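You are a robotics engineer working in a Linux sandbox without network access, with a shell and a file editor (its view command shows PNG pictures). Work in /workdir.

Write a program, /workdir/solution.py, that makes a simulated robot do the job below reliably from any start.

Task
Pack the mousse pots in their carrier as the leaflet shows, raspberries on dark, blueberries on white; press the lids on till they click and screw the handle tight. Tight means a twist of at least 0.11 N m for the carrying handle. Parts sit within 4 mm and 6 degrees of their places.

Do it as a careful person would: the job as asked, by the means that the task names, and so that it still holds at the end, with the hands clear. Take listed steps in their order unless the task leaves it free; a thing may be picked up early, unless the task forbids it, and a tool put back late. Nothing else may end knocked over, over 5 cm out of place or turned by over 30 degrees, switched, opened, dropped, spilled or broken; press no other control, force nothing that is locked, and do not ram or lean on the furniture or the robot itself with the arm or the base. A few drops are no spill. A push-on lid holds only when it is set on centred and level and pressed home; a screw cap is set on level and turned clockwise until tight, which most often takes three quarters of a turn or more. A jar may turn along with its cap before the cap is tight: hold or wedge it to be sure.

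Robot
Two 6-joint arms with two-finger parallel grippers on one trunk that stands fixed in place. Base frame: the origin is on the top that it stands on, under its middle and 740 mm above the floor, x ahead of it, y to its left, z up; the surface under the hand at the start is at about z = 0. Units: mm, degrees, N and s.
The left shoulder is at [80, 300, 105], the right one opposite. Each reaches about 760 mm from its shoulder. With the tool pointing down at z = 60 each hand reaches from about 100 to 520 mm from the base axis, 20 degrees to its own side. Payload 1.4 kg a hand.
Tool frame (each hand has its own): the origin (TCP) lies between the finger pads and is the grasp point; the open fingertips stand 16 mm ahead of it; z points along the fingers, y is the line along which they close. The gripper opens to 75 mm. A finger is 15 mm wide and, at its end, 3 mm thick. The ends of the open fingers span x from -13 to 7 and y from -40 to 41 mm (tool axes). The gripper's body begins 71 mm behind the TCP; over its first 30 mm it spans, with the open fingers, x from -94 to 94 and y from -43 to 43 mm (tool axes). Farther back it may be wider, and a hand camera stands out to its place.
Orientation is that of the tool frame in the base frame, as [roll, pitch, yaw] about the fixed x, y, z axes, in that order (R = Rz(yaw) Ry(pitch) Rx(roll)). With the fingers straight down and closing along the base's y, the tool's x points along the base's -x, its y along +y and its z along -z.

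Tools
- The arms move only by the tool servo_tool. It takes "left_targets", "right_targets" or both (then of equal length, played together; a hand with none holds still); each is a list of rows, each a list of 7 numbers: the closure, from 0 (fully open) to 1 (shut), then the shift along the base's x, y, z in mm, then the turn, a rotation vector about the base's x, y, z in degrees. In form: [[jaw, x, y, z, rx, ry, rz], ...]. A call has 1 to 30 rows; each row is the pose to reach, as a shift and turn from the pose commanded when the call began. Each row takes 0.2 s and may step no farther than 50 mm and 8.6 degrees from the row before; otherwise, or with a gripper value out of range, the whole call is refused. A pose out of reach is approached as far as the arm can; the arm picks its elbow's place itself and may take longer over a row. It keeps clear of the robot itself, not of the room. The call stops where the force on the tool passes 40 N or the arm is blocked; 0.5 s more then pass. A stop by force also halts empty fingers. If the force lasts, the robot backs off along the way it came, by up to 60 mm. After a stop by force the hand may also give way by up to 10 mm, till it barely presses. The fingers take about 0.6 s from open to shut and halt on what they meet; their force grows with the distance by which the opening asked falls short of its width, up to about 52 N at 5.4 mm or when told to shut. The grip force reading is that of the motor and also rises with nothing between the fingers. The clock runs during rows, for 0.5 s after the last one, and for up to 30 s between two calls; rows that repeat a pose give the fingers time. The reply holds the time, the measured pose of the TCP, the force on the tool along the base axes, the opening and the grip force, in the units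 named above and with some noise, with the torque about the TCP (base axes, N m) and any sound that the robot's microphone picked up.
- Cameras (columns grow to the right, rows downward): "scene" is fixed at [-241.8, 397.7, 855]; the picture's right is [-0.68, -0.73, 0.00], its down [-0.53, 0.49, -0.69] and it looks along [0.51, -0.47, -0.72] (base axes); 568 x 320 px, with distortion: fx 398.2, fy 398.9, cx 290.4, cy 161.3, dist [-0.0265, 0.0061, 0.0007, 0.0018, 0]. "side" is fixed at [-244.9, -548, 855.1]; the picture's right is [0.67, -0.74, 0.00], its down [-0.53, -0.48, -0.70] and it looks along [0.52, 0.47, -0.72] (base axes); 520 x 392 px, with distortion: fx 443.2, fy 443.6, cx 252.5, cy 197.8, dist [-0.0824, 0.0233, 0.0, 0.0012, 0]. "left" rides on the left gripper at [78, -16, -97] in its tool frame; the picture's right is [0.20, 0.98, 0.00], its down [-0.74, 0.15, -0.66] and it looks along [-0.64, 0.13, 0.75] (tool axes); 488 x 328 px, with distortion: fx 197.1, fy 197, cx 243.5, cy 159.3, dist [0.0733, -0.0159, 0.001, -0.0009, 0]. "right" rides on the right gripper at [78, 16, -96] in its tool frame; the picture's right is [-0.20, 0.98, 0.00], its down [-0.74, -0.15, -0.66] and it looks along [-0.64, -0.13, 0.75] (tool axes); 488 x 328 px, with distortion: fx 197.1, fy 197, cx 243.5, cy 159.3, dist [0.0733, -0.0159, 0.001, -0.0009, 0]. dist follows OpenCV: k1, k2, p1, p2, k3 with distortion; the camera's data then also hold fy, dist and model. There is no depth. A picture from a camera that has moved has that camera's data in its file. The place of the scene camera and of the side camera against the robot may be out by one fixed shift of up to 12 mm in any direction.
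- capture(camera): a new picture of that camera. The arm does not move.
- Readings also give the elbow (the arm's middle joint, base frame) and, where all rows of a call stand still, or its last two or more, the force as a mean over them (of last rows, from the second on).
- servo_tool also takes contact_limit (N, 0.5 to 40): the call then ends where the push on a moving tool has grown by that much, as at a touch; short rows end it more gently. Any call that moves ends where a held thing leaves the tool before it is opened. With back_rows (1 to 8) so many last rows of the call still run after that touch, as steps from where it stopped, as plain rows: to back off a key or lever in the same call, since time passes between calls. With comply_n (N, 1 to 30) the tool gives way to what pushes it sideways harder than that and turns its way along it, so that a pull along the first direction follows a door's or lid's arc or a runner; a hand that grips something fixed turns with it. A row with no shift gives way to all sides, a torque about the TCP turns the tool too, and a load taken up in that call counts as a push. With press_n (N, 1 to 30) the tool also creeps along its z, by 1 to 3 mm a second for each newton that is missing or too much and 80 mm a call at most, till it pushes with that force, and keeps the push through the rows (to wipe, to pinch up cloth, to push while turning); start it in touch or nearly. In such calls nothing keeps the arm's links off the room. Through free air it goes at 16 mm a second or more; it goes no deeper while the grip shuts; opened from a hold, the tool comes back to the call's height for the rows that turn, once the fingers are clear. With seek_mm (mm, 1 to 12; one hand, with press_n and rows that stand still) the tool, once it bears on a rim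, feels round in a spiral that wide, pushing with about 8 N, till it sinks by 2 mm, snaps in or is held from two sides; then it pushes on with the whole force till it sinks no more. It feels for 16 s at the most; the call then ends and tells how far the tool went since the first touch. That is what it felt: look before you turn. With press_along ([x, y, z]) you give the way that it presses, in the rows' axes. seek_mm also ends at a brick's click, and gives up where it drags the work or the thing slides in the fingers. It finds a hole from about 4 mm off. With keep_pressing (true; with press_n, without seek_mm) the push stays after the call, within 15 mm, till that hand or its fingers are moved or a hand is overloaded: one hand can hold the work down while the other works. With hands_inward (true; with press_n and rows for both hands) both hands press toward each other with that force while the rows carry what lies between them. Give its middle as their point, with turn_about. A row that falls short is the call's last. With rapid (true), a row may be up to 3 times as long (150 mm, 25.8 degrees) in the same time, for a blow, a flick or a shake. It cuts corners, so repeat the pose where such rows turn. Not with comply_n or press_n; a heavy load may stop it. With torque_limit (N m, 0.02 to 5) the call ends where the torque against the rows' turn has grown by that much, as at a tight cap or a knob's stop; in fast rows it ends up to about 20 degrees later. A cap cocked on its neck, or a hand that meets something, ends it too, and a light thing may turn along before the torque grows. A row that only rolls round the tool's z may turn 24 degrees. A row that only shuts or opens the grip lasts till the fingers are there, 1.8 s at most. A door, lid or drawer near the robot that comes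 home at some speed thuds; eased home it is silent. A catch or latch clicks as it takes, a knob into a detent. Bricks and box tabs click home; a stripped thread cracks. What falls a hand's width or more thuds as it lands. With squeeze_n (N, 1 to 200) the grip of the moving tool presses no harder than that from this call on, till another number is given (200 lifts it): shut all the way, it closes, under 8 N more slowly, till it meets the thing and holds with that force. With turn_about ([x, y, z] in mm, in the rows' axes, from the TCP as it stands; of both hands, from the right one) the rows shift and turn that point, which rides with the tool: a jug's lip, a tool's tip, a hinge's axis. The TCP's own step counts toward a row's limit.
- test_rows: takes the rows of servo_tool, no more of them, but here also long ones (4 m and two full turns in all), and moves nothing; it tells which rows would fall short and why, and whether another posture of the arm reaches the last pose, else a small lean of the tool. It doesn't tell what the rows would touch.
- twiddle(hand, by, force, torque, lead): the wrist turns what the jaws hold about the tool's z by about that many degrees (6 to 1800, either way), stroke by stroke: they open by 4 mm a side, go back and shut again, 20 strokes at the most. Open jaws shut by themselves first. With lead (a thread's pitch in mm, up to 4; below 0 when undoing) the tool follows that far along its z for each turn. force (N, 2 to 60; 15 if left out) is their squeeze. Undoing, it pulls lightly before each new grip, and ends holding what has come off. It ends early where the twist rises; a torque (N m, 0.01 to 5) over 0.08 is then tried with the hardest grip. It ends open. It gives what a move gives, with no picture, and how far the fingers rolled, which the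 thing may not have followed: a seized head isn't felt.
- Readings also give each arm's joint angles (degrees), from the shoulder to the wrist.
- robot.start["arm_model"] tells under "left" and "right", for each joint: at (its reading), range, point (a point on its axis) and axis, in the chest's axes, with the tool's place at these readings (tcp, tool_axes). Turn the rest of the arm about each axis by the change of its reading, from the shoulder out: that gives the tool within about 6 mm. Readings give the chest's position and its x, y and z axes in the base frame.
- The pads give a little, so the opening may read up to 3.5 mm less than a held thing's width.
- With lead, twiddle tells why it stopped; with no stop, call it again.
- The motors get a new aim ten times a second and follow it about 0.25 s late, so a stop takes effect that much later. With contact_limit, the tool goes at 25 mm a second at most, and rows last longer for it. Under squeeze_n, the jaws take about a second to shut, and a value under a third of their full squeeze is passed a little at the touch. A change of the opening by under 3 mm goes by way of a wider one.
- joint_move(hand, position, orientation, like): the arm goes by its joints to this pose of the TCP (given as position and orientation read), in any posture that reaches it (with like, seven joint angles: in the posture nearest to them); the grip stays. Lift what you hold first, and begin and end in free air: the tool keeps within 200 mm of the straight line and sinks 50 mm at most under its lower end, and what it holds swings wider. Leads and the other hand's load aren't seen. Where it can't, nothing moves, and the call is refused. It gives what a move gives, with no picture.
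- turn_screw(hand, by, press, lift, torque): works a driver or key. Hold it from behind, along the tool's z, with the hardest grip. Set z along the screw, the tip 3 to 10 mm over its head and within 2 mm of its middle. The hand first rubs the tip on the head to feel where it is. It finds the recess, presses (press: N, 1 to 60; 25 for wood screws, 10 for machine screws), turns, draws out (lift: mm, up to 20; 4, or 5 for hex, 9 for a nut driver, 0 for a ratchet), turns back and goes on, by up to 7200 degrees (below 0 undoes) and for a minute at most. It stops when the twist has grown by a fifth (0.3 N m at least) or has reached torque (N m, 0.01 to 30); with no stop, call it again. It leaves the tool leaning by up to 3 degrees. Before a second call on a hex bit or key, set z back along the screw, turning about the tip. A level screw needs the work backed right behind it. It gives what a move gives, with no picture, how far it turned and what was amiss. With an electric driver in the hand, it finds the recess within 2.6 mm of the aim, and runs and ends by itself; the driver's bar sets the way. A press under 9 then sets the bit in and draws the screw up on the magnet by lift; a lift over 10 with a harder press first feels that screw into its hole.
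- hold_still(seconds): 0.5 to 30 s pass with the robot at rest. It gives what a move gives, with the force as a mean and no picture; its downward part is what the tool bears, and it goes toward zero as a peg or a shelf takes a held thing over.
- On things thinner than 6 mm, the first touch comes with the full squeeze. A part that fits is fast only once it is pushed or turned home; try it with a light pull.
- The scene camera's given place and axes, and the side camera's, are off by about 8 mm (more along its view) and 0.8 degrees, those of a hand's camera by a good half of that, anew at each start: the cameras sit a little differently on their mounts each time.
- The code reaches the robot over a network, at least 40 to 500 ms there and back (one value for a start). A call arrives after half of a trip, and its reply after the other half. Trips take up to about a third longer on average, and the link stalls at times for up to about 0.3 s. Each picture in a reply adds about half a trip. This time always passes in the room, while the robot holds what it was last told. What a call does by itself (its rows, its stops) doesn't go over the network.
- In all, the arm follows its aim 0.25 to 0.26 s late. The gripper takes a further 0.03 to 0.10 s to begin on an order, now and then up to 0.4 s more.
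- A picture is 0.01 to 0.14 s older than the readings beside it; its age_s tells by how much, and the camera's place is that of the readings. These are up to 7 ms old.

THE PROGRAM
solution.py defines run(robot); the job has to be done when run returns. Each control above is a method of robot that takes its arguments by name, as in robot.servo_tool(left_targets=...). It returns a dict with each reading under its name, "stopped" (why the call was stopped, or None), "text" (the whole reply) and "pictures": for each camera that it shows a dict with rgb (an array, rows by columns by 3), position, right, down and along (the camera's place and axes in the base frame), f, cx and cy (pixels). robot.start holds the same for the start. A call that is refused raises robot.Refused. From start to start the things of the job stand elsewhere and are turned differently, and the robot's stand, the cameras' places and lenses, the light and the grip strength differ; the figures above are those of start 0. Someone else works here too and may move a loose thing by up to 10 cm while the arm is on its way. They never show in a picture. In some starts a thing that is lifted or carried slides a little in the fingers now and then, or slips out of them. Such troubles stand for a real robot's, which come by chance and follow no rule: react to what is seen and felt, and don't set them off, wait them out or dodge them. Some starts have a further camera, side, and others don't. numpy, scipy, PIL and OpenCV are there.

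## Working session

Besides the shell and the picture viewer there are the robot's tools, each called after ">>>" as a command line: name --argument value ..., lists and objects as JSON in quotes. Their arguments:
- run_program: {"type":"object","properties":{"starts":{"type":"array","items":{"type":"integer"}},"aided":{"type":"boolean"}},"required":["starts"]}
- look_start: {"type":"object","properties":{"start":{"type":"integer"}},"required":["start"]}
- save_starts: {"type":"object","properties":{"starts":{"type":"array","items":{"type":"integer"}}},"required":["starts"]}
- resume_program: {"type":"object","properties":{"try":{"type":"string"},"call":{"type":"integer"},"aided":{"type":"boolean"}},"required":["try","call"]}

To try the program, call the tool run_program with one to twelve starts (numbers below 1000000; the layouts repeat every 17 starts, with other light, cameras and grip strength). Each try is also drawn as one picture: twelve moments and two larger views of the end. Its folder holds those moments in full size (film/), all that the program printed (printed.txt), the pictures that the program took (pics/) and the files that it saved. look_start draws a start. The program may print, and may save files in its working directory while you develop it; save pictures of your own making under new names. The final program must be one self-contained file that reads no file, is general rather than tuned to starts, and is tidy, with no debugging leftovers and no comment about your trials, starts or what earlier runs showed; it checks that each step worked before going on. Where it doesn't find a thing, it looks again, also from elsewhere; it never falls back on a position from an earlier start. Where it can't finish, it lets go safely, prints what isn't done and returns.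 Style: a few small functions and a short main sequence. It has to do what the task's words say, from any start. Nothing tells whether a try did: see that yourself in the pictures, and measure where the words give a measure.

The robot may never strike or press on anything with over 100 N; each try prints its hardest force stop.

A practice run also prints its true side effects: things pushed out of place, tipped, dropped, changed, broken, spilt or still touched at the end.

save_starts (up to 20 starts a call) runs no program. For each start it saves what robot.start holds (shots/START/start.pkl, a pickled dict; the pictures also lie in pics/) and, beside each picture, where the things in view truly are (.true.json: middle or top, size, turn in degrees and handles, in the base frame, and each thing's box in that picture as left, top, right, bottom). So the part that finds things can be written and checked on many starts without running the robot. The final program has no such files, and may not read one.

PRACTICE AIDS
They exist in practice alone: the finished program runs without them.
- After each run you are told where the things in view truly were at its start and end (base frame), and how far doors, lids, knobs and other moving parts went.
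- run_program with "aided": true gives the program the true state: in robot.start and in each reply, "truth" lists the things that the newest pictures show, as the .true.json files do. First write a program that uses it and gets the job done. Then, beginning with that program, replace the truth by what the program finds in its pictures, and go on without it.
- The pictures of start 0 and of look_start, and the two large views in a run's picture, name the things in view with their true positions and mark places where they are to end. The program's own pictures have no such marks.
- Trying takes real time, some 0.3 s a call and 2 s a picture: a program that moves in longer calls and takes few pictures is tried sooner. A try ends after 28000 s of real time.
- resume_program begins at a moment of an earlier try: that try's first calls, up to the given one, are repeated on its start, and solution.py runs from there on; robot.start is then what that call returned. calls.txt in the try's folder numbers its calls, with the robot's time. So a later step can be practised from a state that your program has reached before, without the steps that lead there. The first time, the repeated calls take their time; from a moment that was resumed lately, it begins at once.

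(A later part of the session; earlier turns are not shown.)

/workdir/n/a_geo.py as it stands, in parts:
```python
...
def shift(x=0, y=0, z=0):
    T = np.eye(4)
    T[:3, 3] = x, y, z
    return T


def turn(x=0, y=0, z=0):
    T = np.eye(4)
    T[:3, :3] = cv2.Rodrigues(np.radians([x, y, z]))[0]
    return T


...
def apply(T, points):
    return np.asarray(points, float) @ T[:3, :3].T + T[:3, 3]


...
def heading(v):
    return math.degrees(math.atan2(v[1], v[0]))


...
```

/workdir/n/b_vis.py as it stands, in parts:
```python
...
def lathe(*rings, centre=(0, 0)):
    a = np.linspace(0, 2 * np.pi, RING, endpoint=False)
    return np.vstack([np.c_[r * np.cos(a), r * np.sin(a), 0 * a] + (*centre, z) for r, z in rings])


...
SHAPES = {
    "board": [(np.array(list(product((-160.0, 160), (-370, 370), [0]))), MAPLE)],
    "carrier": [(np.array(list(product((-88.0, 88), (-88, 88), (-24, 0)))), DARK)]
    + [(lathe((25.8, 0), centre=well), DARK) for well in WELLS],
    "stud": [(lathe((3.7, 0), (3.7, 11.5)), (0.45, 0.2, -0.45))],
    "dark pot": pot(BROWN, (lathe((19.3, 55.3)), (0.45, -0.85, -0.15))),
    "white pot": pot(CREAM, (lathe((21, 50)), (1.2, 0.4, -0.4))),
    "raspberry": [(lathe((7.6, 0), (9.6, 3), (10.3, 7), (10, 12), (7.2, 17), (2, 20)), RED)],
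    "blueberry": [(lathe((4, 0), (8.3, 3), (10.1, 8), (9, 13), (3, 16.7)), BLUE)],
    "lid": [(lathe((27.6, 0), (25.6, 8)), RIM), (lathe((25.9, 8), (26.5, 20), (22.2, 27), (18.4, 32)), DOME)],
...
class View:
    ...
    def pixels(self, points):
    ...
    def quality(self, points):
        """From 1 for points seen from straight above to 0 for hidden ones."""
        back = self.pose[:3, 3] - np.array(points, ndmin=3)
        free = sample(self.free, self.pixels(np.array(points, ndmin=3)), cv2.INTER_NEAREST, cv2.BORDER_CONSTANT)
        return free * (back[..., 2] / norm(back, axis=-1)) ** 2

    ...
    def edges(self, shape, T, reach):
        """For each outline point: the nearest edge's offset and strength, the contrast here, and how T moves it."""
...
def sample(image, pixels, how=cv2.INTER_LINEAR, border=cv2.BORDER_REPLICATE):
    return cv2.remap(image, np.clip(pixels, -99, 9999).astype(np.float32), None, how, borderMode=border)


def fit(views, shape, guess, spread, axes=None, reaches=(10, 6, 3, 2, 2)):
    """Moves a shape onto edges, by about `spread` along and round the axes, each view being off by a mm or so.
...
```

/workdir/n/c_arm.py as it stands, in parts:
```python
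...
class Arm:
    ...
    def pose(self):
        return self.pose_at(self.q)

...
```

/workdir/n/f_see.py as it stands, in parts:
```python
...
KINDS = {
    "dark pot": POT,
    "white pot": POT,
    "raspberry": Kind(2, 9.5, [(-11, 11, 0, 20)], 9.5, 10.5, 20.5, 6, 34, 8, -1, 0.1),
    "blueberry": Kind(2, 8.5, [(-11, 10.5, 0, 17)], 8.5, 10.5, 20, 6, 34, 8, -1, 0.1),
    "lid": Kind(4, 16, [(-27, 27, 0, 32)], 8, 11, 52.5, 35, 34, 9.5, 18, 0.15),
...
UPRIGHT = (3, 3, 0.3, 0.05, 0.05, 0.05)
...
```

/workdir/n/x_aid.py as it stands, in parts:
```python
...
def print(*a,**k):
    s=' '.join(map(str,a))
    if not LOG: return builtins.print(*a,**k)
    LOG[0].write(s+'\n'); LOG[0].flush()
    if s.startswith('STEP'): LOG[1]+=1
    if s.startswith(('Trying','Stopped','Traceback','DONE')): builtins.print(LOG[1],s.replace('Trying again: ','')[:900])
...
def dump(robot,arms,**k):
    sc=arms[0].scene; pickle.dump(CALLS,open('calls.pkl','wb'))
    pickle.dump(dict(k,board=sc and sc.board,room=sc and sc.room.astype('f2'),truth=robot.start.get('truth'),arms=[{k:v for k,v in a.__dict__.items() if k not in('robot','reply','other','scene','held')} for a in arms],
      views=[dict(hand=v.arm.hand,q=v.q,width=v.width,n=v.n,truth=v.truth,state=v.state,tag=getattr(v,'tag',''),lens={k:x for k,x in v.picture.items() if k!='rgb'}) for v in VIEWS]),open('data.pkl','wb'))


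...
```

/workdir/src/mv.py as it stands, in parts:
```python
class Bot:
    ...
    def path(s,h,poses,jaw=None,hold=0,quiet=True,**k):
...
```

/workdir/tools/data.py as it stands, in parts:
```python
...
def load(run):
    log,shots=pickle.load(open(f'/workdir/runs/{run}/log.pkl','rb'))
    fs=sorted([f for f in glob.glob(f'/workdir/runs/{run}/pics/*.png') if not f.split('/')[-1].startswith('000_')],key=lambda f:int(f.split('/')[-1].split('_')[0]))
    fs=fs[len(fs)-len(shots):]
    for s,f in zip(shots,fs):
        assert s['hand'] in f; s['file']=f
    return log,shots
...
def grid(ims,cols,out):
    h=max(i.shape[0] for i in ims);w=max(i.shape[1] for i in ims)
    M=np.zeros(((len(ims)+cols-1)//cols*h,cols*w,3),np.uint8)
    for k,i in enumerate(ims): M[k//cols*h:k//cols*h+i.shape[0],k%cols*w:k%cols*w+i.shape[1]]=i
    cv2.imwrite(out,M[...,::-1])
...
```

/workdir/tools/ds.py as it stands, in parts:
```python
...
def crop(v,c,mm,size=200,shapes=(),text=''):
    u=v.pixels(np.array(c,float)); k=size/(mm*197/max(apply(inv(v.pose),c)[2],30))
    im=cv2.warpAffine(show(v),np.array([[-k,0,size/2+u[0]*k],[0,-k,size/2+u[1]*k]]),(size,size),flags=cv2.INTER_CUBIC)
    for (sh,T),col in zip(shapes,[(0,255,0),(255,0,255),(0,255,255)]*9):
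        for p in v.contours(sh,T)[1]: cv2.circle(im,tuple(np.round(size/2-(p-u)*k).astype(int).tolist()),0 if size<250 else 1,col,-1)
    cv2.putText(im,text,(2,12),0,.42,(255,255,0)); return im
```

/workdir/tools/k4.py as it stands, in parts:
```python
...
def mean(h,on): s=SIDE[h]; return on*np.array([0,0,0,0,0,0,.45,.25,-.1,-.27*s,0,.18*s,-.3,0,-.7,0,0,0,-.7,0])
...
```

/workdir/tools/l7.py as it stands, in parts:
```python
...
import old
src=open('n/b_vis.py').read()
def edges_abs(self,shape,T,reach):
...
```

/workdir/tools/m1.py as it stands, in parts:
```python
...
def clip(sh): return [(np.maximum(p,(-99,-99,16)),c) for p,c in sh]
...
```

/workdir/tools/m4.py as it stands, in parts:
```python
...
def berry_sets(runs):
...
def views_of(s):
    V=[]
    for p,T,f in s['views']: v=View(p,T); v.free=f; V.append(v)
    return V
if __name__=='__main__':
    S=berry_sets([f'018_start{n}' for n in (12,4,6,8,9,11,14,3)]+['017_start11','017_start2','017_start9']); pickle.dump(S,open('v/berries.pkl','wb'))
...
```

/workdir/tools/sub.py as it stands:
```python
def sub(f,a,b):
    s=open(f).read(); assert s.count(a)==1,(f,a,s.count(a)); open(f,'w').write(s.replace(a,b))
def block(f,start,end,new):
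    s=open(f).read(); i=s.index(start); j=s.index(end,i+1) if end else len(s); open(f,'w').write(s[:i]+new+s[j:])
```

>>> run_program --starts '[36,43,45,48,40,42]' --aided true

```text
start 36: the program ran to its end; ended at 267 s after 209 calls; force stops 0; side effects: none; picture: runs/025_start36/film.png
truly, at the start (base frame, mm): pot carrier middle [235.0, -225.0, 33.0], turned 171.0 degrees; dark mousse pot middle [317.0, 129.0, 44.0], turned 83.0 degrees; raspberry middle [215.0, 31.0, 25.0], turned -115.0 degrees; white mousse pot middle [436.0, 299.0, 44.0], turned -44.0 degrees; blueberry middle [317.0, 258.0, 24.0], turned 3.0 degrees; white mousse pot middle [169.0, 257.0, 35.0], turned 38.0 degrees; blueberry middle [279.0, 345.0, 9.0], turned 45.0 degrees; dark mousse pot middle [141.0, 164.0, 26.0], turned 104.0 degrees; raspberry middle [494.0, -26.0, 25.0], turned 139.0 degrees; dome lid middle [203.0, -73.0, 31.0], turned 107.0 degrees; dome lid middle [346.0, -428.0, 31.0], turned 173.0 degrees; dome lid middle [487.0, -105.0, 31.0], turned 145.0 degrees; dome lid middle [239.0, -396.0, 31.0], turned -159.0 degrees; carrying handle middle [453.0, -223.0, 72.0], turned -17.0 degrees; maple board middle [358.0, -70.0, 8.0], turned -90.0 degrees; mousse pot leaflet middle [642.0, -60.0, 133.0], turned -90.0 degrees
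truly, at the end (base frame, mm): pot carrier middle [235.0, -225.0, 33.0], turned 171.0 degrees; dark mousse pot middle [317.0, 129.0, 44.0], turned 83.0 degrees; raspberry middle [215.0, 31.0, 25.0], turned -115.0 degrees; white mousse pot middle [436.0, 299.0, 44.0], turned -44.0 degrees; blueberry middle [317.0, 258.0, 24.0], turned 3.0 degrees; white mousse pot middle [169.0, 257.0, 35.0], turned 38.0 degrees; blueberry middle [279.0, 345.0, 9.0], turned 45.0 degrees; dark mousse pot middle [141.0, 164.0, 26.0], turned 104.0 degrees; raspberry middle [494.0, -26.0, 25.0], turned 139.0 degrees; dome lid middle [203.0, -73.0, 31.0], turned 107.0 degrees; dome lid middle [346.0, -428.0, 31.0], turned 173.0 degrees; dome lid middle [487.0, -105.0, 31.0], turned 145.0 degrees; dome lid middle [239.0, -396.0, 31.0], turned -159.0 degrees; carrying handle middle [453.0, -223.0, 72.0], turned -17.0 degrees; maple board middle [358.0, -70.0, 8.0], turned -90.0 degrees

start 43: the program ran to its end; ended at 392 s after 410 calls; force stops 0; side effects: none; picture: runs/025_start43/film.png
truly, at the start (base frame, mm): pot carrier middle [306.0, 5.0, 33.0], turned -180.0 degrees; dark mousse pot middle [336.0, 189.0, 44.0], turned -40.0 degrees; raspberry middle [177.0, 111.0, 10.0], turned 102.0 degrees; white mousse pot middle [130.0, 192.0, 26.0], turned -87.0 degrees; blueberry middle [265.0, 423.0, 10.0], turned -169.0 degrees; white mousse pot middle [372.0, 393.0, 44.0], turned -17.0 degrees; blueberry middle [166.0, 357.0, 9.0], turned 54.0 degrees; dark mousse pot middle [290.0, 337.0, 44.0], turned 119.0 degrees; raspberry middle [182.0, 305.0, 10.0], turned 121.0 degrees; dome lid middle [471.0, -122.0, 31.0], turned 152.0 degrees; dome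 lid middle [482.0, 28.0, 31.0], turned 79.0 degrees; dome lid middle [407.0, -319.0, 31.0], turned 83.0 degrees; dome lid middle [238.0, -130.0, 31.0], turned 103.0 degrees; carrying handle middle [479.0, -276.0, 72.0], turned 66.0 degrees; maple board middle [353.0, 40.0, 8.0], turned -90.0 degrees; mousse pot leaflet middle [636.0, 52.0, 133.0], turned -92.0 degrees
truly, at the end (base frame, mm): pot carrier middle [306.0, 5.0, 33.0], turned -180.0 degrees; dark mousse pot middle [336.0, 189.0, 44.0], turned -40.0 degrees; raspberry middle [177.0, 111.0, 10.0], turned 102.0 degrees; white mousse pot middle [130.0, 192.0, 26.0], turned -87.0 degrees; blueberry middle [265.0, 423.0, 10.0], turned -169.0 degrees; white mousse pot middle [372.0, 393.0, 44.0], turned -17.0 degrees; blueberry middle [166.0, 357.0, 9.0], turned 54.0 degrees; dark mousse pot middle [290.0, 337.0, 44.0], turned 119.0 degrees; raspberry middle [182.0, 305.0, 10.0], turned 121.0 degrees; dome lid middle [471.0, -122.0, 31.0], turned 152.0 degrees; dome lid middle [482.0, 28.0, 31.0], turned 79.0 degrees; dome lid middle [407.0, -319.0, 31.0], turned 83.0 degrees; dome lid middle [238.0, -130.0, 31.0], turned 103.0 degrees; carrying handle middle [479.0, -276.0, 72.0], turned 66.0 degrees; maple board middle [353.0, 40.0, 8.0], turned -90.0 degrees

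start 45: the program ran to its end; ended at 313 s after 176 calls; force stops 0; side effects: none; picture: runs/025_start45/film.png
truly, at the start (base frame, mm): pot carrier middle [214.0, -72.0, 33.0], turned 153.0 degrees; dark mousse pot middle [353.0, 129.0, 44.0], turned 134.0 degrees; raspberry middle [500.0, 140.0, 25.0], turned -105.0 degrees; white mousse pot middle [444.0, 49.0, 44.0], turned 52.0 degrees; blueberry middle [361.0, 29.0, 24.0], turned -77.0 degrees; white mousse pot middle [385.0, 304.0, 44.0], turned -62.0 degrees; blueberry middle [264.0, 335.0, 9.0], turned -111.0 degrees; dark mousse pot middle [392.0, -41.0, 44.0], turned -150.0 degrees; raspberry middle [146.0, 120.0, 10.0], turned -90.0 degrees; dome lid middle [259.0, -405.0, 31.0], turned -37.0 degrees; dome lid middle [473.0, -216.0, 31.0], turned 42.0 degrees; dome lid middle [379.0, -260.0, 31.0], turned -135.0 degrees; dome lid middle [492.0, -125.0, 31.0], turned 148.0 degrees; carrying handle middle [335.0, -365.0, 31.0], turned -152.0 degrees; maple board middle [353.0, -60.0, 8.0], turned -90.0 degrees; mousse pot leaflet middle [640.0, -60.0, 133.0], turned -90.0 degrees
truly, at the end (base frame, mm): pot carrier middle [214.0, -72.0, 33.0], turned 153.0 degrees; dark mousse pot middle [353.0, 129.0, 44.0], turned 134.0 degrees; raspberry middle [500.0, 140.0, 25.0], turned -105.0 degrees; white mousse pot middle [444.0, 49.0, 44.0], turned 52.0 degrees; blueberry middle [361.0, 29.0, 24.0], turned -77.0 degrees; white mousse pot middle [385.0, 304.0, 44.0], turned -62.0 degrees; blueberry middle [264.0, 335.0, 9.0], turned -111.0 degrees; dark mousse pot middle [392.0, -41.0, 44.0], turned -150.0 degrees; raspberry middle [146.0, 120.0, 10.0], turned -90.0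 degrees; dome lid middle [259.0, -405.0, 31.0], turned -37.0 degrees; dome lid middle [473.0, -216.0, 31.0], turned 42.0 degrees; dome lid middle [379.0, -260.0, 31.0], turned -135.0 degrees; dome lid middle [492.0, -125.0, 31.0], turned 148.0 degrees; carrying handle middle [335.0, -365.0, 31.0], turned -152.0 degrees; maple board middle [353.0, -60.0, 8.0], turned -90.0 degrees

start 48: the program ran to its end; ended at 213 s after 143 calls; force stops 0; side effects: none; picture: runs/025_start48/film.png
truly, at the start (base frame, mm): pot carrier middle [276.0, -62.0, 33.0], turned 173.0 degrees; dark mousse pot middle [488.0, 118.0, 44.0], turned -174.0 degrees; raspberry middle [323.0, 208.0, 25.0], turned 178.0 degrees; white mousse pot middle [336.0, 272.0, 44.0], turned -97.0 degrees; blueberry middle [521.0, 180.0, 10.0], turned 5.0 degrees; white mousse pot middle [121.0, 97.0, 26.0], turned 92.0 degrees; blueberry middle [274.0, 157.0, 24.0], turned -46.0 degrees; dark mousse pot middle [201.0, 236.0, 44.0], turned -77.0 degrees; raspberry middle [410.0, 194.0, 25.0], turned 30.0 degrees; dome lid middle [460.0, -73.0, 31.0], turned -71.0 degrees; dome lid middle [391.0, -327.0, 31.0], turned -119.0 degrees; dome lid middle [478.0, -166.0, 31.0], turned 75.0 degrees; dome lid middle [263.0, -234.0, 31.0], turned -51.0 degrees; carrying handle middle [186.0, -214.0, 72.0], turned -61.0 degrees; maple board middle [342.0, -77.0, 8.0], turned -92.0 degrees; mousse pot leaflet middle [650.0, -76.0, 133.0], turned -89.0 degrees
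truly, at the end (base frame, mm): pot carrier middle [276.0, -62.0, 33.0], turned 173.0 degrees; dark mousse pot middle [488.0, 118.0, 44.0], turned -174.0 degrees; raspberry middle [323.0, 208.0, 25.0], turned 178.0 degrees; white mousse pot middle [336.0, 272.0, 44.0], turned -97.0 degrees; blueberry middle [521.0, 180.0, 10.0], turned 5.0 degrees; white mousse pot middle [121.0, 97.0, 26.0], turned 92.0 degrees; blueberry middle [274.0, 157.0, 24.0], turned -46.0 degrees; dark mousse pot middle [201.0, 236.0, 44.0], turned -77.0 degrees; raspberry middle [410.0, 194.0, 25.0], turned 30.0 degrees; dome lid middle [460.0, -73.0, 31.0], turned -71.0 degrees; dome lid middle [391.0, -327.0, 31.0], turned -119.0 degrees; dome lid middle [478.0, -166.0, 31.0], turned 75.0 degrees; dome lid middle [263.0, -234.0, 31.0], turned -51.0 degrees; carrying handle middle [186.0, -214.0, 72.0], turned -61.0 degrees; mousse pot leaflet middle [650.0, -76.0, 133.0], turned -89.0 degrees; maple board middle [342.0, -77.0, 8.0], turned -92.0 degrees

start 40: the program ran to its end; ended at 220 s after 143 calls; force stops 0; side effects: none; picture: runs/025_start40/film.png
truly, at the start (base frame, mm): pot carrier middle [333.0, 40.0, 33.0], turned -90.0 degrees; dark mousse pot middle [311.0, 439.0, 35.0], turned -8.0 degrees; raspberry middle [452.0, 246.0, 25.0], turned -174.0 degrees; white mousse pot middle [304.0, 335.0, 44.0], turned 89.0 degrees; blueberry middle [178.0, 150.0, 10.0], turned 67.0 degrees; white mousse pot middle [206.0, 252.0, 44.0], turned -91.0 degrees; blueberry middle [297.0, 263.0, 24.0], turned -16.0 degrees; dark mousse pot middle [167.0, 37.0, 29.0], turned 3.0 degrees; raspberry middle [470.0, 180.0, 25.0], turned 90.0 degrees;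 dome lid middle [494.0, -221.0, 31.0], turned -159.0 degrees; dome lid middle [175.0, -203.0, 25.0], turned 79.0 degrees; dome lid middle [281.0, -309.0, 31.0], turned 149.0 degrees; dome lid middle [395.0, -281.0, 31.0], turned 162.0 degrees; carrying handle middle [505.0, -15.0, 72.0], turned 156.0 degrees; maple board middle [353.0, 40.0, 8.0], turned -90.0 degrees; mousse pot leaflet middle [652.0, 35.0, 133.0], turned -90.0 degrees
truly, at the end (base frame, mm): pot carrier middle [333.0, 40.0, 33.0], turned -90.0 degrees; dark mousse pot middle [311.0, 439.0, 35.0], turned -8.0 degrees; raspberry middle [452.0, 246.0, 25.0], turned -174.0 degrees; white mousse pot middle [304.0, 335.0, 44.0], turned 89.0 degrees; blueberry middle [178.0, 150.0, 10.0], turned 67.0 degrees; white mousse pot middle [206.0, 252.0, 44.0], turned -91.0 degrees; blueberry middle [297.0, 263.0, 24.0], turned -16.0 degrees; dark mousse pot middle [167.0, 37.0, 29.0], turned 3.0 degrees; raspberry middle [470.0, 180.0, 25.0], turned 90.0 degrees; dome lid middle [494.0, -221.0, 31.0], turned -159.0 degrees; dome lid middle [175.0, -203.0, 25.0], turned 79.0 degrees; dome lid middle [281.0, -309.0, 31.0], turned 149.0 degrees; dome lid middle [395.0, -281.0, 31.0], turned 162.0 degrees; carrying handle middle [505.0, -15.0, 72.0], turned 156.0 degrees; maple board middle [353.0, 40.0, 8.0], turned -90.0 degrees

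start 42: the program ran to its end; ended at 230 s after 162 calls; force stops 0; side effects: none; picture: runs/025_start42/film.png
truly, at the start (base frame, mm): pot carrier middle [330.0, -92.0, 33.0], turned -87.0 degrees; dark mousse pot middle [392.0, 200.0, 44.0], turned 44.0 degrees; raspberry middle [341.0, 104.0, 25.0], turned -50.0 degrees; white mousse pot middle [559.0, 209.0, 26.0], turned 92.0 degrees; blueberry middle [203.0, 8.0, 24.0], turned 172.0 degrees; white mousse pot middle [219.0, 241.0, 44.0], turned -109.0 degrees; blueberry middle [353.0, 297.0, 10.0], turned 6.0 degrees; dark mousse pot middle [164.0, -87.0, 29.0], turned -138.0 degrees; raspberry middle [332.0, -242.0, 25.0], turned -51.0 degrees; dome lid middle [480.0, -245.0, 31.0], turned 7.0 degrees; dome lid middle [251.0, -335.0, 31.0], turned -55.0 degrees; dome lid middle [266.0, -234.0, 31.0], turned -22.0 degrees; dome lid middle [180.0, -225.0, 25.0], turned -7.0 degrees; carrying handle middle [510.0, -371.0, 72.0], turned 152.0 degrees; maple board middle [350.0, -91.0, 8.0], turned -87.0 degrees; mousse pot leaflet middle [652.0, -130.0, 133.0], turned -90.0 degrees
truly, at the end (base frame, mm): pot carrier middle [330.0, -92.0, 33.0], turned -87.0 degrees; dark mousse pot middle [392.0, 200.0, 44.0], turned 44.0 degrees; raspberry middle [341.0, 104.0, 25.0], turned -50.0 degrees; white mousse pot middle [559.0, 209.0, 26.0], turned 92.0 degrees; blueberry middle [203.0, 8.0, 24.0], turned 172.0 degrees; white mousse pot middle [219.0, 241.0, 44.0], turned -109.0 degrees; blueberry middle [353.0, 297.0, 10.0], turned 6.0 degrees; dark mousse pot middle [164.0, -87.0, 29.0], turned -138.0 degrees; raspberry middle [332.0, -242.0, 25.0], turned -51.0 degrees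; dome lid middle [480.0, -245.0, 31.0], turned 7.0 degrees; dome lid middle [251.0, -335.0, 31.0], turned -55.0 degrees; dome lid middle [266.0, -234.0, 31.0], turned -22.0 degrees; dome lid middle [180.0, -225.0, 25.0], turned -7.0 degrees; carrying handle middle [510.0, -371.0, 72.0], turned 152.0 degrees; maple board middle [350.0, -91.0, 8.0], turned -87.0 degrees
```

View /workdir/v/a.png

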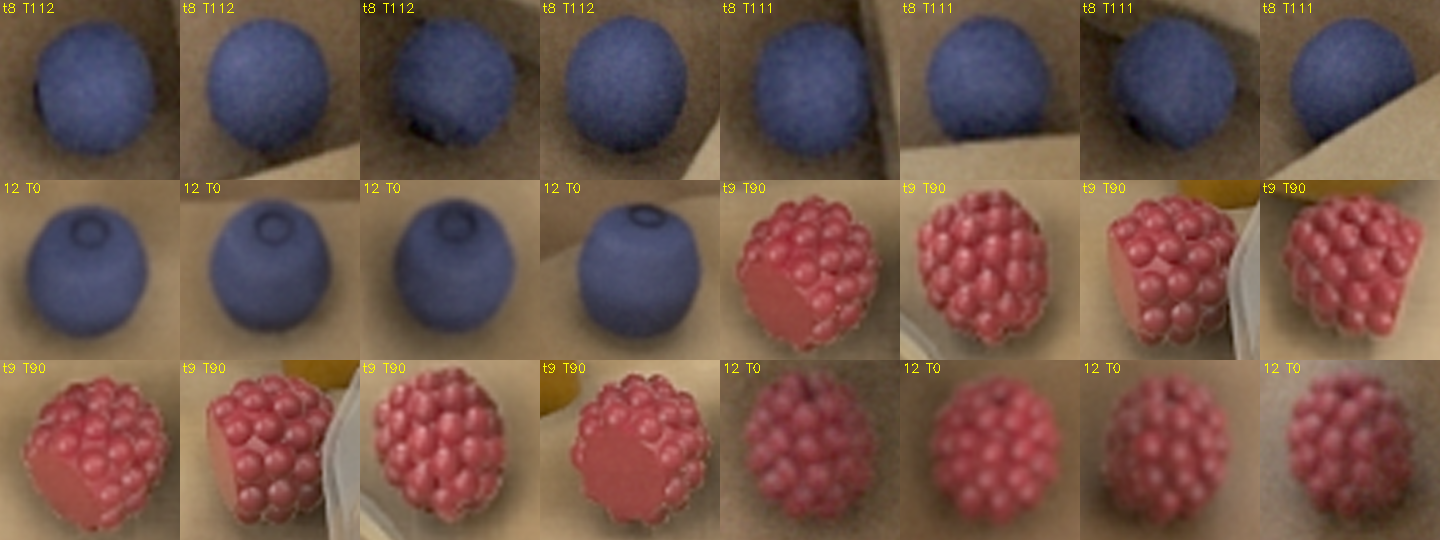

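```bash
cd /workdir && export OMP_NUM_THREADS=1 && ./mk; rm -f v/*.png; cat > tools/n6.py <<'EOF'
from m4 import *
S=pickle.load(open('v/berries.pkl','rb'))[:67]
N=berry_sets([f'025_start{n}' for n in (36,43,45,48,40,42)]+[f'022_start{n}' for n in (0,1,5,7,10,13,15,16)]); pickle.dump(S+N,open('v/berries.pkl','wb'))
print([(i+67,s['run'][-2:],s['kind'][0],s['t']['tilt']) for i,s in enumerate(N) if s['t']['tilt']>0],len(S+N))
sel=[s for s in N if s['t']['tilt']>5]
grid([crop(v,s['c'],30,180,[],f"{s['run'][-2:]} T{s['t']['tilt']} {np.degrees(np.arccos(np.sqrt(v.quality(s['c']).item()))):.0f}/{heading(v.pose[:3,3]-s['c']):.0f}") for s in sel for v in views_of(s)[1:]],8,'v/a.png')
EOF
python3 tools/n6.py
```

```text
[(67, '36', 'b', 180), (69, '43', 'b', 72), (70, '45', 'r', 90), (71, '48', 'b', 72), (72, '40', 'b', 111), (73, '42', 'b', 112)] 110
```

View /workdir/v/a.png

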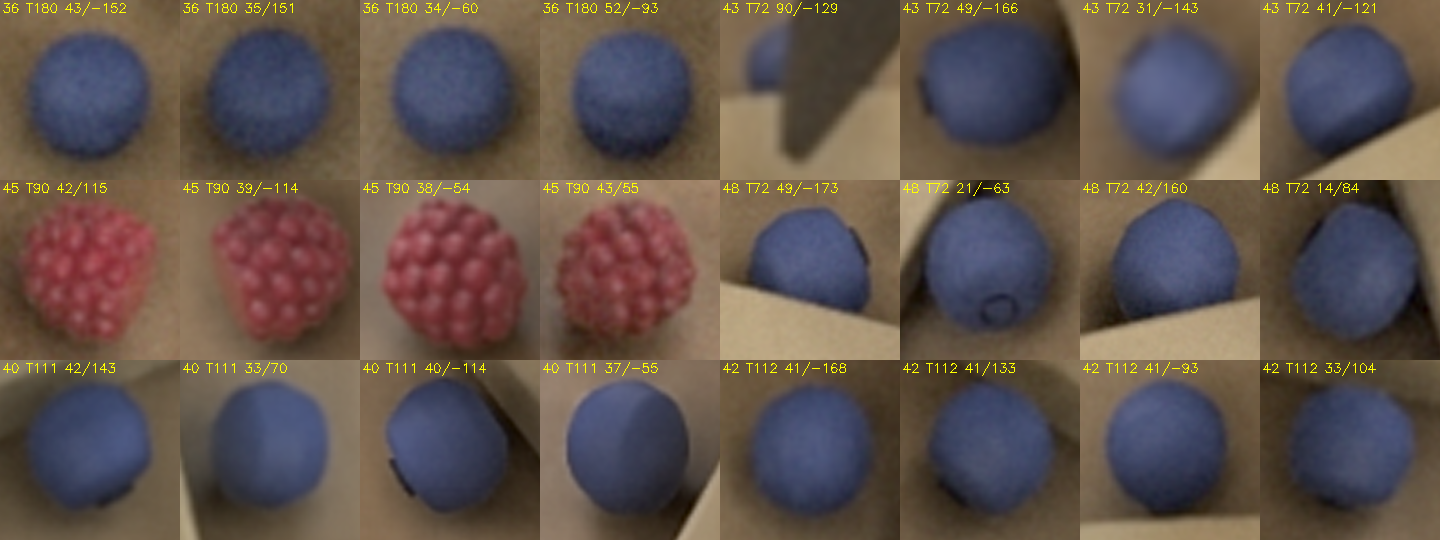

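```bash
cd /workdir && export OMP_NUM_THREADS=1 OPENBLAS_NUM_THREADS=1 && grep -v "^calib" runs/025_start43/log.txt | cut -c1-130 | tail -22; cat > tools/n7.py <<'EOF'
from m4 import *
from multiprocessing import Pool
cv2.setNumThreads(1)
S=pickle.load(open('v/berries.pkl','rb'))
WAYS={'blueberry':[(0,0),(180,0),*product((72,111),range(0,360,15))],'raspberry':[(0,0),*product((90,141),range(0,360,15))]}
def one(i):
    s=S[i]; k=s['kind']; V=views_of(s)[1:]; out=[]
    for tip,yaw in WAYS[k]:
        T=shift(*s['c'])@turn(z=yaw)@turn(y=tip)@shift(z=-KINDS[k].middle); r=[]
        for v in V:
            P,sc=fit([v],SHAPES[k],T,UPRIGHT,reaches=(4,2)); e=v.edges(SHAPES[k],P,3)
            r.append((sc,np.mean(np.minimum(e[:,1]/.12,1)*np.exp(-e[:,0]**2)) if len(e) else 0))
        out.append(np.mean(r,0))
    out=np.array(out); W=WAYS[k]
    return f"{i} {s['run'][-2:]} {k[0]} T{s['t']['tilt']} "+' | '.join(f"{W[o[1:].argmax()+1]} {o[1:].max()-o[0]:.2f} ({o.max():.2f})" for o in out.T)
if __name__=='__main__':
    idx=[i for i,s in enumerate(S) if s['t']['tilt']>5]; idx+=[i for i in range(0,len(S),6) if i not in idx]
    print('\n'.join(Pool(2).map(one,idx)))
EOF
time python3 tools/n7.py
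```

```text
SCENE [306.2   3.8] 0 d[336. 188.  43.]T0s0.81 d[289. 337.  43.]T0s0.78 w[372. 394.  43.]T0s0.66 w[130. 190.  26.]T88s0.62 r[176. 
  v24 seen [175.8 108.3  10. ] T0.0 s0.84 | err [-1.2 -2.7 -0. ] T0
  v25 seen [176.7 108.7  10.2] T0.0 s0.83 | err [-0.3 -2.3  0.2] T0
  v26 seen [176.5 108.7  10.3] T0.0 s0.79 | err [-0.5 -2.3  0.3] T0
  v27 seen [176.8 109.3  10.8] T0.0 s0.80 | err [-0.2 -1.7  0.8] T0
  v28 seen [176.9 110.   11. ] T0.0 s0.74 | err [-0.1 -1.   1. ] T0
  v29 seen [183.2 306.1  10. ] T0.0 s0.81 | err [ 1.2  1.1 -0. ] T0
  v30 seen [182.6 305.7  10.1] T0.0 s0.83 | err [0.6 0.7 0.1] T0
  v31 seen [182.  304.5  10.7] T0.0 s0.83 | err [ 0.  -0.5  0.7] T0
  v32 seen [181.8 304.8  10.8] T0.0 s0.82 | err [-0.2 -0.2  0.8] T0
  v33 seen [181.  304.7  10.8] T0.0 s0.82 | err [-1.  -0.3  0.8] T0
  v34 seen [167.1 358.    8.5] T0.0 s0.92 | err [ 1.1  1.  -0.5] T180
  v35 seen [165.8 357.7   8.8] T0.0 s0.85 | err [-0.2  0.7 -0.2] T180
  v36 seen [165.8 357.1   9. ] T0.0 s0.83 | err [-0.2  0.1  0. ] T180
  v37 seen [165.4 357.3   9.1] T0.0 s0.79 | err [-0.6  0.3  0.1] T180
  v38 seen [165.1 357.2   9.2] T0.0 s0.80 | err [-0.9  0.2  0.2] T180
  v39 seen [265.  423.5   8.6] T0.0 s0.86 | err [ 0.   0.5 -1.4] T72
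  v40 seen [265.  424.6   8.8] T0.0 s0.85 | err [ 0.   1.6 -1.2] T72
  v41 seen [265.3 423.9   9. ] T0.0 s0.74 | err [ 0.3  0.9 -1. ] T72
  v42 seen [264.3 423.7   9.5] T0.0 s0.74 | err [-0.7  0.7 -0.5] T72
  v43 seen [264.3 423.7   9.5] T0.0 s0.74 | err [-0.7  0.7 -0.5] T72
23 t8 b T112 (111, 15) 0.02 (0.77) | (111, 30) 0.03 (0.70)
24 t8 b T111 (180, 0) 0.04 (0.73) | (180, 0) 0.03 (0.62)
27 t9 r T90 (90, 315) 0.05 (0.78) | (90, 315) 0.17 (0.68)
28 t9 r T90 (90, 315) 0.05 (0.74) | (90, 315) 0.18 (0.67)
29 t9 r T90 (90, 330) 0.07 (0.79) | (90, 345) 0.23 (0.75)
30 t9 r T90 (90, 345) 0.04 (0.80) | (90, 345) 0.19 (0.77)
31 t9 r T90 (90, 345) 0.04 (0.80) | (90, 345) 0.21 (0.78)
32 t9 r T90 (90, 345) 0.06 (0.80) | (90, 345) 0.23 (0.78)
34 11 r T90 (90, 0) 0.05 (0.79) | (90, 0) 0.24 (0.79)
47 11 r T90 (90, 0) 0.06 (0.74) | (90, 0) 0.25 (0.73)
48 11 r T90 (90, 30) 0.14 (0.51) | (90, 30) 0.12 (0.39)
49 11 r T90 (90, 30) 0.08 (0.70) | (90, 30) 0.12 (0.57)
50 11 r T90 (90, 60) 0.08 (0.70) | (90, 60) 0.17 (0.62)
51 11 r T90 (90, 75) 0.03 (0.72) | (90, 75) 0.12 (0.62)
52 11 r T90 (90, 75) 0.04 (0.71) | (90, 75) 0.11 (0.59)
53 11 r T90 (90, 75) 0.03 (0.71) | (90, 75) 0.11 (0.61)
67 36 b T180 (180, 0) -0.00 (0.86) | (180, 0) 0.01 (0.86)
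69 43 b T72 (111, 45) 0.01 (0.65) | (72, 225) 0.06 (0.69)
70 45 r T90 (90, 0) 0.07 (0.73) | (90, 0) 0.23 (0.74)
71 48 b T72 (111, 165) 0.03 (0.55) | (111, 165) 0.02 (0.51)
72 40 b T111 (180, 0) 0.00 (0.78) | (180, 0) 0.00 (0.75)
73 42 b T112 (180, 0) 0.00 (0.78) | (180, 0) 0.01 (0.74)
0 12 r T0 (90, 300) -0.02 (0.76) | (90, 240) -0.11 (0.76)
6 12 b T0 (180, 0) 0.02 (0.84) | (180, 0) 0.03 (0.82)
12 t4 r T0 (90, 30) -0.10 (0.67) | (141, 0) -0.13 (0.59)
18 t6 r T0 (141, 45) -0.03 (0.83) | (90, 0) -0.16 (0.82)
36 11 b T0 (180, 0) 0.02 (0.88) | (180, 0) 0.04 (0.81)
42 14 r T0 (141, 135) -0.03 (0.71) | (141, 255) -0.06 (0.60)
54 t2 r T0 (141, 75) -0.06 (0.74) | (141, 285) -0.17 (0.72)
60 t9 r T0 (141, 0) -0.02 (0.84) | (141, 0) -0.09 (0.78)
66 t9 r T0 (90, 285) -0.03 (0.76) | (90, 90) -0.12 (0.73)
78 t0 b T0 (180, 0) 0.03 (0.91) | (180, 0) 0.01 (0.83)
84 t1 b T0 (180, 0) 0.00 (0.85) | (180, 0) 0.01 (0.83)
90 t7 r T0 (90, 300) -0.05 (0.76) | (141, 300) -0.15 (0.75)
96 10 b T0 (180, 0) 0.03 (0.89) | (180, 0) 0.03 (0.80)
102 15 r T0 (141, 330) -0.04 (0.70) | (141, 270) -0.15 (0.73)
108 16 b T0 (180, 0) 0.01 (0.90) | (180, 0) 0.03 (0.83)
real	0m12.781s
user	0m23.762s
sys	0m0.484s
```

```bash
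cd /workdir && export OMP_NUM_THREADS=1 OPENBLAS_NUM_THREADS=1 && sed -i "s/^            cur=\[\]$/            cur=[v] if v is not None and v.tag and v.tag[0]=='seen' and 'berry' in v.tag[1] else []/" tools/m4.py && python3 tools/n6.py && cat > tools/n8.py <<'EOF'
# optimise berry profiles on upright + known sets
from m4 import *
from scipy.optimize import minimize
cv2.setNumThreads(1)
S=pickle.load(open('v/berries.pkl','rb')); k=sys.argv[1]
sets=[]
Y={'b':{('t8',112):20,('40',111):None},'r':{}}
for i,s in enumerate(S):
    if s['kind']!=k or s['c'][2]>40: continue
    t=s['t']['tilt']; V=[v for v in views_of(s)[1:] if v.quality(s['c']).item()>0]
    if t==0 and i%2: continue
    sets.append([s,V,t,0])
def pose(s,t,y): return shift(*s['c'][:2],(15 if s['c'][2]>18 else 0)+(KINDS[k].middle if t in(0,180) else 10))@turn(z=y)@turn(y=t)@shift(z=-KINDS[k].middle)
def match(v,sh,T):
    P=fit([v],sh,T,UPRIGHT,reaches=(4,2))[0]; e=v.edges(sh,P,3); return np.mean(np.minimum(e[:,1]/.12,1)*np.exp(-e[:,0]**2)),(P-T)[2,3]
x0={'blueberry':[4,0,8.3,3,10.4,8,8.4,13,3,16.7],'raspberry':[7.6,0,9.6,3,10.3,7,10,12,7.2,17,2,20]}[k]
mk=lambda x:[(lathe(*np.reshape(x,(-1,2))),SHAPES[k][0][1])]
def total(x):
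    sh=mk(x); r=np.array([(*match(v,sh,pose(s,t,y)),1+2*(t>0 and k[0]=='b')) for s,V,t,y in sets for v in V]); return np.average(r[:,0],weights=r[:,2])-.05*r[:,1].mean()**2,r[:,1].mean()
x=np.array(x0,float)
for step in(.6,.4,.25):
    for q in sets:
        if q[2]%180: q[3]=max(range(0,360,15),key=lambda y:sum(match(v,mk(x),pose(q[0],q[2],y))[0] for v in q[1]))
    best=total(x)
    for i in range(len(x)):
        for d in(step,-step):
            y=x.copy(); y[i]+=d; r=total(y)
            if r[0]>best[0]: x,best=y,r; break
    print(x,np.round(best,3),[(q[0]['run'][-2:],q[2],q[3]) for q in sets if q[2]%180][:7],flush=True)
EOF
python3 tools/n8.py blueberry & python3 tools/n8.py raspberry; wait
```

```text
[(67, '36', 'b', 180), (70, '43', 'b', 180), (71, '43', 'b', 72), (72, '45', 'r', 90), (74, '48', 'b', 72), (75, '40', 'b', 111), (76, '42', 'b', 112)] 113
[ 4.6  0.   8.9  2.4 10.4  8.   9.  13.   3.6 17.3] [0.76 0.15] [('t8', 112, 45), ('t8', 111, 330), ('43', 72, 240), ('48', 72, 165), ('40', 111, 135), ('42', 112, 300)]
[ 5.  -0.4  8.9  2.4 10.4  8.   9.  13.4  4.  17.7] [0.8  0.04] [('t8', 112, 75), ('t8', 111, 75), ('43', 72, 240), ('48', 72, 345), ('40', 111, 180), ('42', 112, 90)]
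[ 8.2  0.   9.6  2.4 10.3  6.4 10.  12.   7.2 17.   2.6 20. ] [0.76 0.29] [('t9', 90, 315), ('t9', 90, 315), ('t9', 90, 345), ('t9', 90, 330), ('t9', 90, 330), ('t9', 90, 345), ('11', 90, 0)]
[ 5.   -0.4   8.9   2.65 10.4   8.25  9.   13.65  4.25 17.7 ] [0.81 0.01] [('t8', 112, 90), ('t8', 111, 75), ('43', 72, 90), ('48', 72, 345), ('40', 111, 180), ('42', 112, 90)]
[ 8.2  0.   9.6  2.4 10.7  6.4 10.  12.4  7.2 17.   3.  20. ] [0.77 0.17] [('t9', 90, 315), ('t9', 90, 315), ('t9', 90, 345), ('t9', 90, 345), ('t9', 90, 345), ('t9', 90, 345), ('11', 90, 0)]
[ 8.2   0.    9.6   2.4  10.45  6.15 10.   12.4   7.2  17.    3.25 20.  ] [0.77 0.22] [('t9', 90, 315), ('t9', 90, 315), ('t9', 90, 345), ('t9', 90, 345), ('t9', 90, 345), ('t9', 90, 345), ('11', 90, 0)]
```

```bash
cd /workdir && export OMP_NUM_THREADS=1 OPENBLAS_NUM_THREADS=1 && python3 - <<'EOF'
import sys; sys.path[:0]=['tools']
from sub import *
sub('n/b_vis.py','(7.6, 0), (9.6, 3), (10.3, 7), (10, 12), (7.2, 17), (2, 20)','(8.2, 0), (9.6, 2.4), (10.5, 6.2), (10, 12.4), (7.2, 17), (3.2, 20)')
sub('n/b_vis.py','(4, 0), (8.3, 3), (10.1, 8), (9, 13), (3, 16.7)','(5, 0), (8.9, 2.7), (10.4, 8.3), (9, 13.6), (4, 17.5)')
EOF
cat > tools/n9.py <<'EOF'
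from m4 import *
cv2.setNumThreads(1)
S=[s for s in pickle.load(open('v/berries.pkl','rb')) if s['kind'][0]=='b']
WAYS=[(0,0),*product((72,111),range(0,360,10))]
def dark(v,K=5):
    return cv2.morphologyEx(np.log(v.rgb.max(-1)+.02),cv2.MORPH_BLACKHAT,np.ones((K,K)))
def crown(v,c,K,r,z):
    D=dark(v,K); back=v.pose[:3,3]-c; back/=norm(back)
    A=[shift(*c)@turn(z=y)@turn(y=t) for t,y in WAYS]; ring=lathe((r,z))
    pix=np.array([v.pixels(apply(T,ring)) for T in A]); f=np.array([T[:3,2]@back for T in A])
    d=(sample(D,pix)*sample(v.free,pix,cv2.INTER_NEAREST)).mean(1)
    return d,f
ims=[]
for s in S:
    V=[v for v in views_of(s)[1:] if v.quality(s['c']).item()>0]; s['V']=V
    s['C']=[apply(fit([v],SHAPES['blueberry'],shift(*s['c'])@shift(z=-8.5),UPRIGHT,reaches=(4,3,2))[0],(0,0,8.5)) for v in V]
for s in [s for s in S if s['t']['tilt']>5]+[s for s in S if s['t']['tilt']<5][::12]:
    for v in s['V']+s['V'][:4-len(s['V'])]:
        import copy; w=copy.copy(v); w.picture=dict(v.picture,rgb=np.dstack([np.clip(dark(v,7)*600,0,255)]*2+[v.picture['rgb'][...,2]]).astype('u1')); ims.append(crop(w,s['c'],30,120,[],f"{s['run'][-2:]} T{s['t']['tilt']}"))
grid(ims,12,'v/a.png')
for K,r,z in[(7,2.7,8.3)]:
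  for s in S:
    R=np.array([crown(v,c,K,r,z) for v,c in zip(s['V'],s['C'])]); sc=((R[:,0]-.03)*(R[:,1]>-.3)).sum(0); i=sc[1:].argmax()+1
    if s['t']['tilt']>5: print(s['run'][-2:],s['t']['tilt'],f'up {sc[0]:.2f}',WAYS[i],f'{sc[i]:.2f}',R[:,0,i],R[:,1,i])
    else: print(f'{sc[0]:.2f}/{sc[i]:.2f}',end=' ')
EOF
rm -f v/*.png; python3 tools/n9.py
```

```text
0.75/0.48 0.70/0.39 1.05/0.67 t8 112 up -0.08 (111, 80) 0.47 [0.05 0.   0.5  0.  ] [-0.33 -0.87  0.23 -0.63]
t8 111 up -0.07 (72, 260) 0.74 [0.22 0.32 0.12 0.2 ] [ 0.28  0.74 -0.29  0.78]
0.84/0.51 0.89/0.38 0.95/0.43 1.06/0.36 0.93/0.31 1.00/0.38 1.01/0.62 1.01/0.57 36 180 up 0.03 (111, 300) 0.60 [0.14 0.02 0.21 0.34] [-0.29 -0.75  0.22  0.39]
43 180 up -0.11 (111, 200) 0.33 [0.11 0.14 0.06 0.13] [-0.06  0.1   0.18 -0.06]
43 72 up -0.05 (111, 310) 0.96 [0.66 0.   0.11 0.28] [-0.07 -0.69  0.16 -0.16]
0.98/0.48 48 72 up -0.09 (72, 310) 0.52 [0.18 0.19 0.   0.23] [-0.18  0.63 -0.33  0.14]
40 111 up -0.10 (72, 10) 0.49 [0.1  0.08 0.3  0.13] [-0.21  0.52 -0.11  0.5 ]
42 112 up -0.10 (111, 90) 0.43 [0.03 0.25 0.   0.24] [-0.4   0.19 -0.89  0.19]
1.10/0.41 0.95/0.37 0.96/0.45 1.10/0.47 0.54/0.82 0.72/0.59 0.63/0.47 1.16/0.66 1.30/0.40 1.01/0.47 1.12/0.49 1.16/0.35 0.96/0.49 1.04/0.48 0.93/0.73 0.73/0.73 0.61/0.40 0.74/0.70 1.08/0.62 0.64/0.55 
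```

View /workdir/v/a.png

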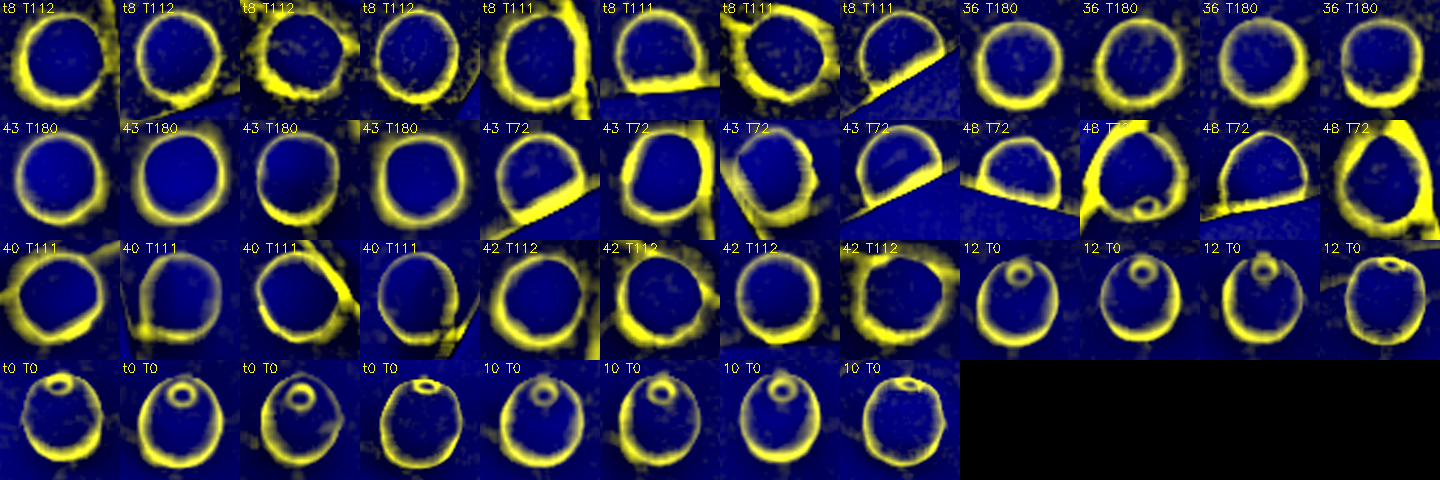

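```bash
cd /workdir && export OMP_NUM_THREADS=1 OPENBLAS_NUM_THREADS=1 && cat > tools/n9.py <<'EOF'
from m4 import *
cv2.setNumThreads(1)
S=[s for s in pickle.load(open('v/berries.pkl','rb')) if s['kind'][0]=='b']
WAYS=[(0,0),*product((72,111),range(0,360,10))]
def crown(v,c,R,r,z,p1,p2):
    D=np.log(v.rgb@np.float32((.4,.4,.2))+.02); back=v.pose[:3,3]-c; back/=norm(back)
    A=[shift(*c)@turn(z=y)@turn(y=t) for t,y in WAYS]; ring=lathe((r,z))
    halo=apply(turn(z=heading(back))@turn(y=np.degrees(np.arccos(back[2]))),lathe((R,0)))
    pts=np.array([apply(T,ring) for T in A]); f=np.array([T[:3,2]@back for T in A])
    d=np.percentile(sample(D,v.pixels(pts.mean(1)[:,None]+halo)),p1,axis=1)-np.percentile(sample(D,v.pixels(pts)),p2,axis=1)
    return d,f
for s in S:
    V=[v for v in views_of(s)[1:] if v.quality(s['c']).item()>0]; s['V']=V
    s['C']=[apply(fit([v],SHAPES['blueberry'],shift(*s['c'])@shift(z=-8.5),UPRIGHT,reaches=(4,3,2))[0],(0,0,8.5)) for v in V]
for P in[(5.5,2.7,8.6,5,30),(5,2.7,8.6,15,50),(5,2.7,8.6,5,50),(5,2.7,9,10,40)]:
  U=[]; print(P)
  for s in S:
    R=np.array([crown(v,c,*P) for v,c in zip(s['V'],s['C'])]); sc=(np.clip(R[:,0],-.1,.3)*(R[:,1]>-.3)).sum(0); i=sc[1:].argmax()+1
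    if s['t']['tilt']>5: print('  ',s['run'][-2:],s['t']['tilt'],f'up {sc[0]:.2f}',WAYS[i],f'{sc[i]:.2f}',*((R[:,0,i],R[:,1,i]) if P[2]==9 else ()))
    else: U.append((sc[0],sc[i],sc[0]-sc[i]))
  print(np.min(U,0),np.mean(U,0),np.max(U,0))
EOF
python3 tools/n9.py
```

```text
(5.5, 2.7, 8.6, 5, 30)
   t8 112 up -0.35 (111, 90) 0.31
   t8 111 up -0.35 (111, 60) 0.30
   36 180 up -0.09 (111, 280) 0.15
   43 180 up -0.40 (111, 270) 0.19
   43 72 up -0.20 (111, 180) 0.21
   48 72 up -0.37 (111, 100) 0.49
   40 111 up -0.40 (111, 180) 0.15
   42 112 up -0.40 (111, 90) 0.35
[0.66 0.06 0.35] [1.02 0.17 0.85] [1.2  0.58 1.07]
(5, 2.7, 8.6, 15, 50)
   t8 112 up -0.29 (111, 270) 0.32
   t8 111 up -0.31 (111, 320) 0.28
   36 180 up -0.09 (111, 250) 0.52
   43 180 up -0.40 (111, 280) 0.22
   43 72 up -0.17 (72, 90) 0.40
   48 72 up -0.33 (111, 100) 0.42
   40 111 up -0.35 (111, 180) 0.32
   42 112 up -0.40 (111, 90) 0.35
[0.58 0.09 0.22] [0.98 0.33 0.65] [1.2  0.52 1.02]
(5, 2.7, 8.6, 5, 50)
   t8 112 up -0.36 (111, 70) 0.30
   t8 111 up -0.40 (111, 330) 0.17
   36 180 up -0.20 (111, 110) 0.01
   43 180 up -0.40 (111, 270) 0.04
   43 72 up -0.31 (72, 80) 0.13
   48 72 up -0.37 (111, 100) 0.26
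   40 111 up -0.40 (111, 180) 0.04
   42 112 up -0.40 (111, 90) 0.11
[0.39 0.   0.23] [0.84 0.07 0.77] [1.18 0.18 1.08]
(5, 2.7, 9, 10, 40)
   t8 112 up -0.26 (111, 100) 0.43 [ 0.13 -0.12  0.33 -0.27] [-0.13 -0.8   0.32 -0.38]
   t8 111 up -0.32 (111, 60) 0.30 [-0.12 -0.18  0.59 -0.32] [-0.52 -0.75  0.09 -0.94]
   36 180 up -0.10 (111, 240) 0.36 [ 0.2  -0.01 -0.01  0.17] [ 0.28 -0.29 -0.03  0.43]
   43 180 up -0.40 (111, 270) 0.27 [ 0.06 -0.01  0.21  0.03] [ 0.17 -0.44  0.42 -0.5 ]
   43 72 up -0.16 (72, 90) 0.31 [ 0.02  0.37 -0.01 -0.08] [-0.3   0.27  0.02 -0.41]
   48 72 up -0.34 (72, 310) 0.57 [ 0.1   0.17 -0.03  0.36] [-0.18  0.63 -0.33  0.14]
   40 111 up -0.37 (111, 180) 0.46 [ 0.34 -0.11  0.16 -0.17] [ 0.24 -0.47 -0.03 -0.62]
   42 112 up -0.40 (111, 80) 0.51 [-0.11  0.33 -0.18  0.21] [-0.5   0.11 -0.88  0.17]
[0.64 0.24 0.34] [0.99 0.33 0.66] [1.2  0.48 0.86]
```

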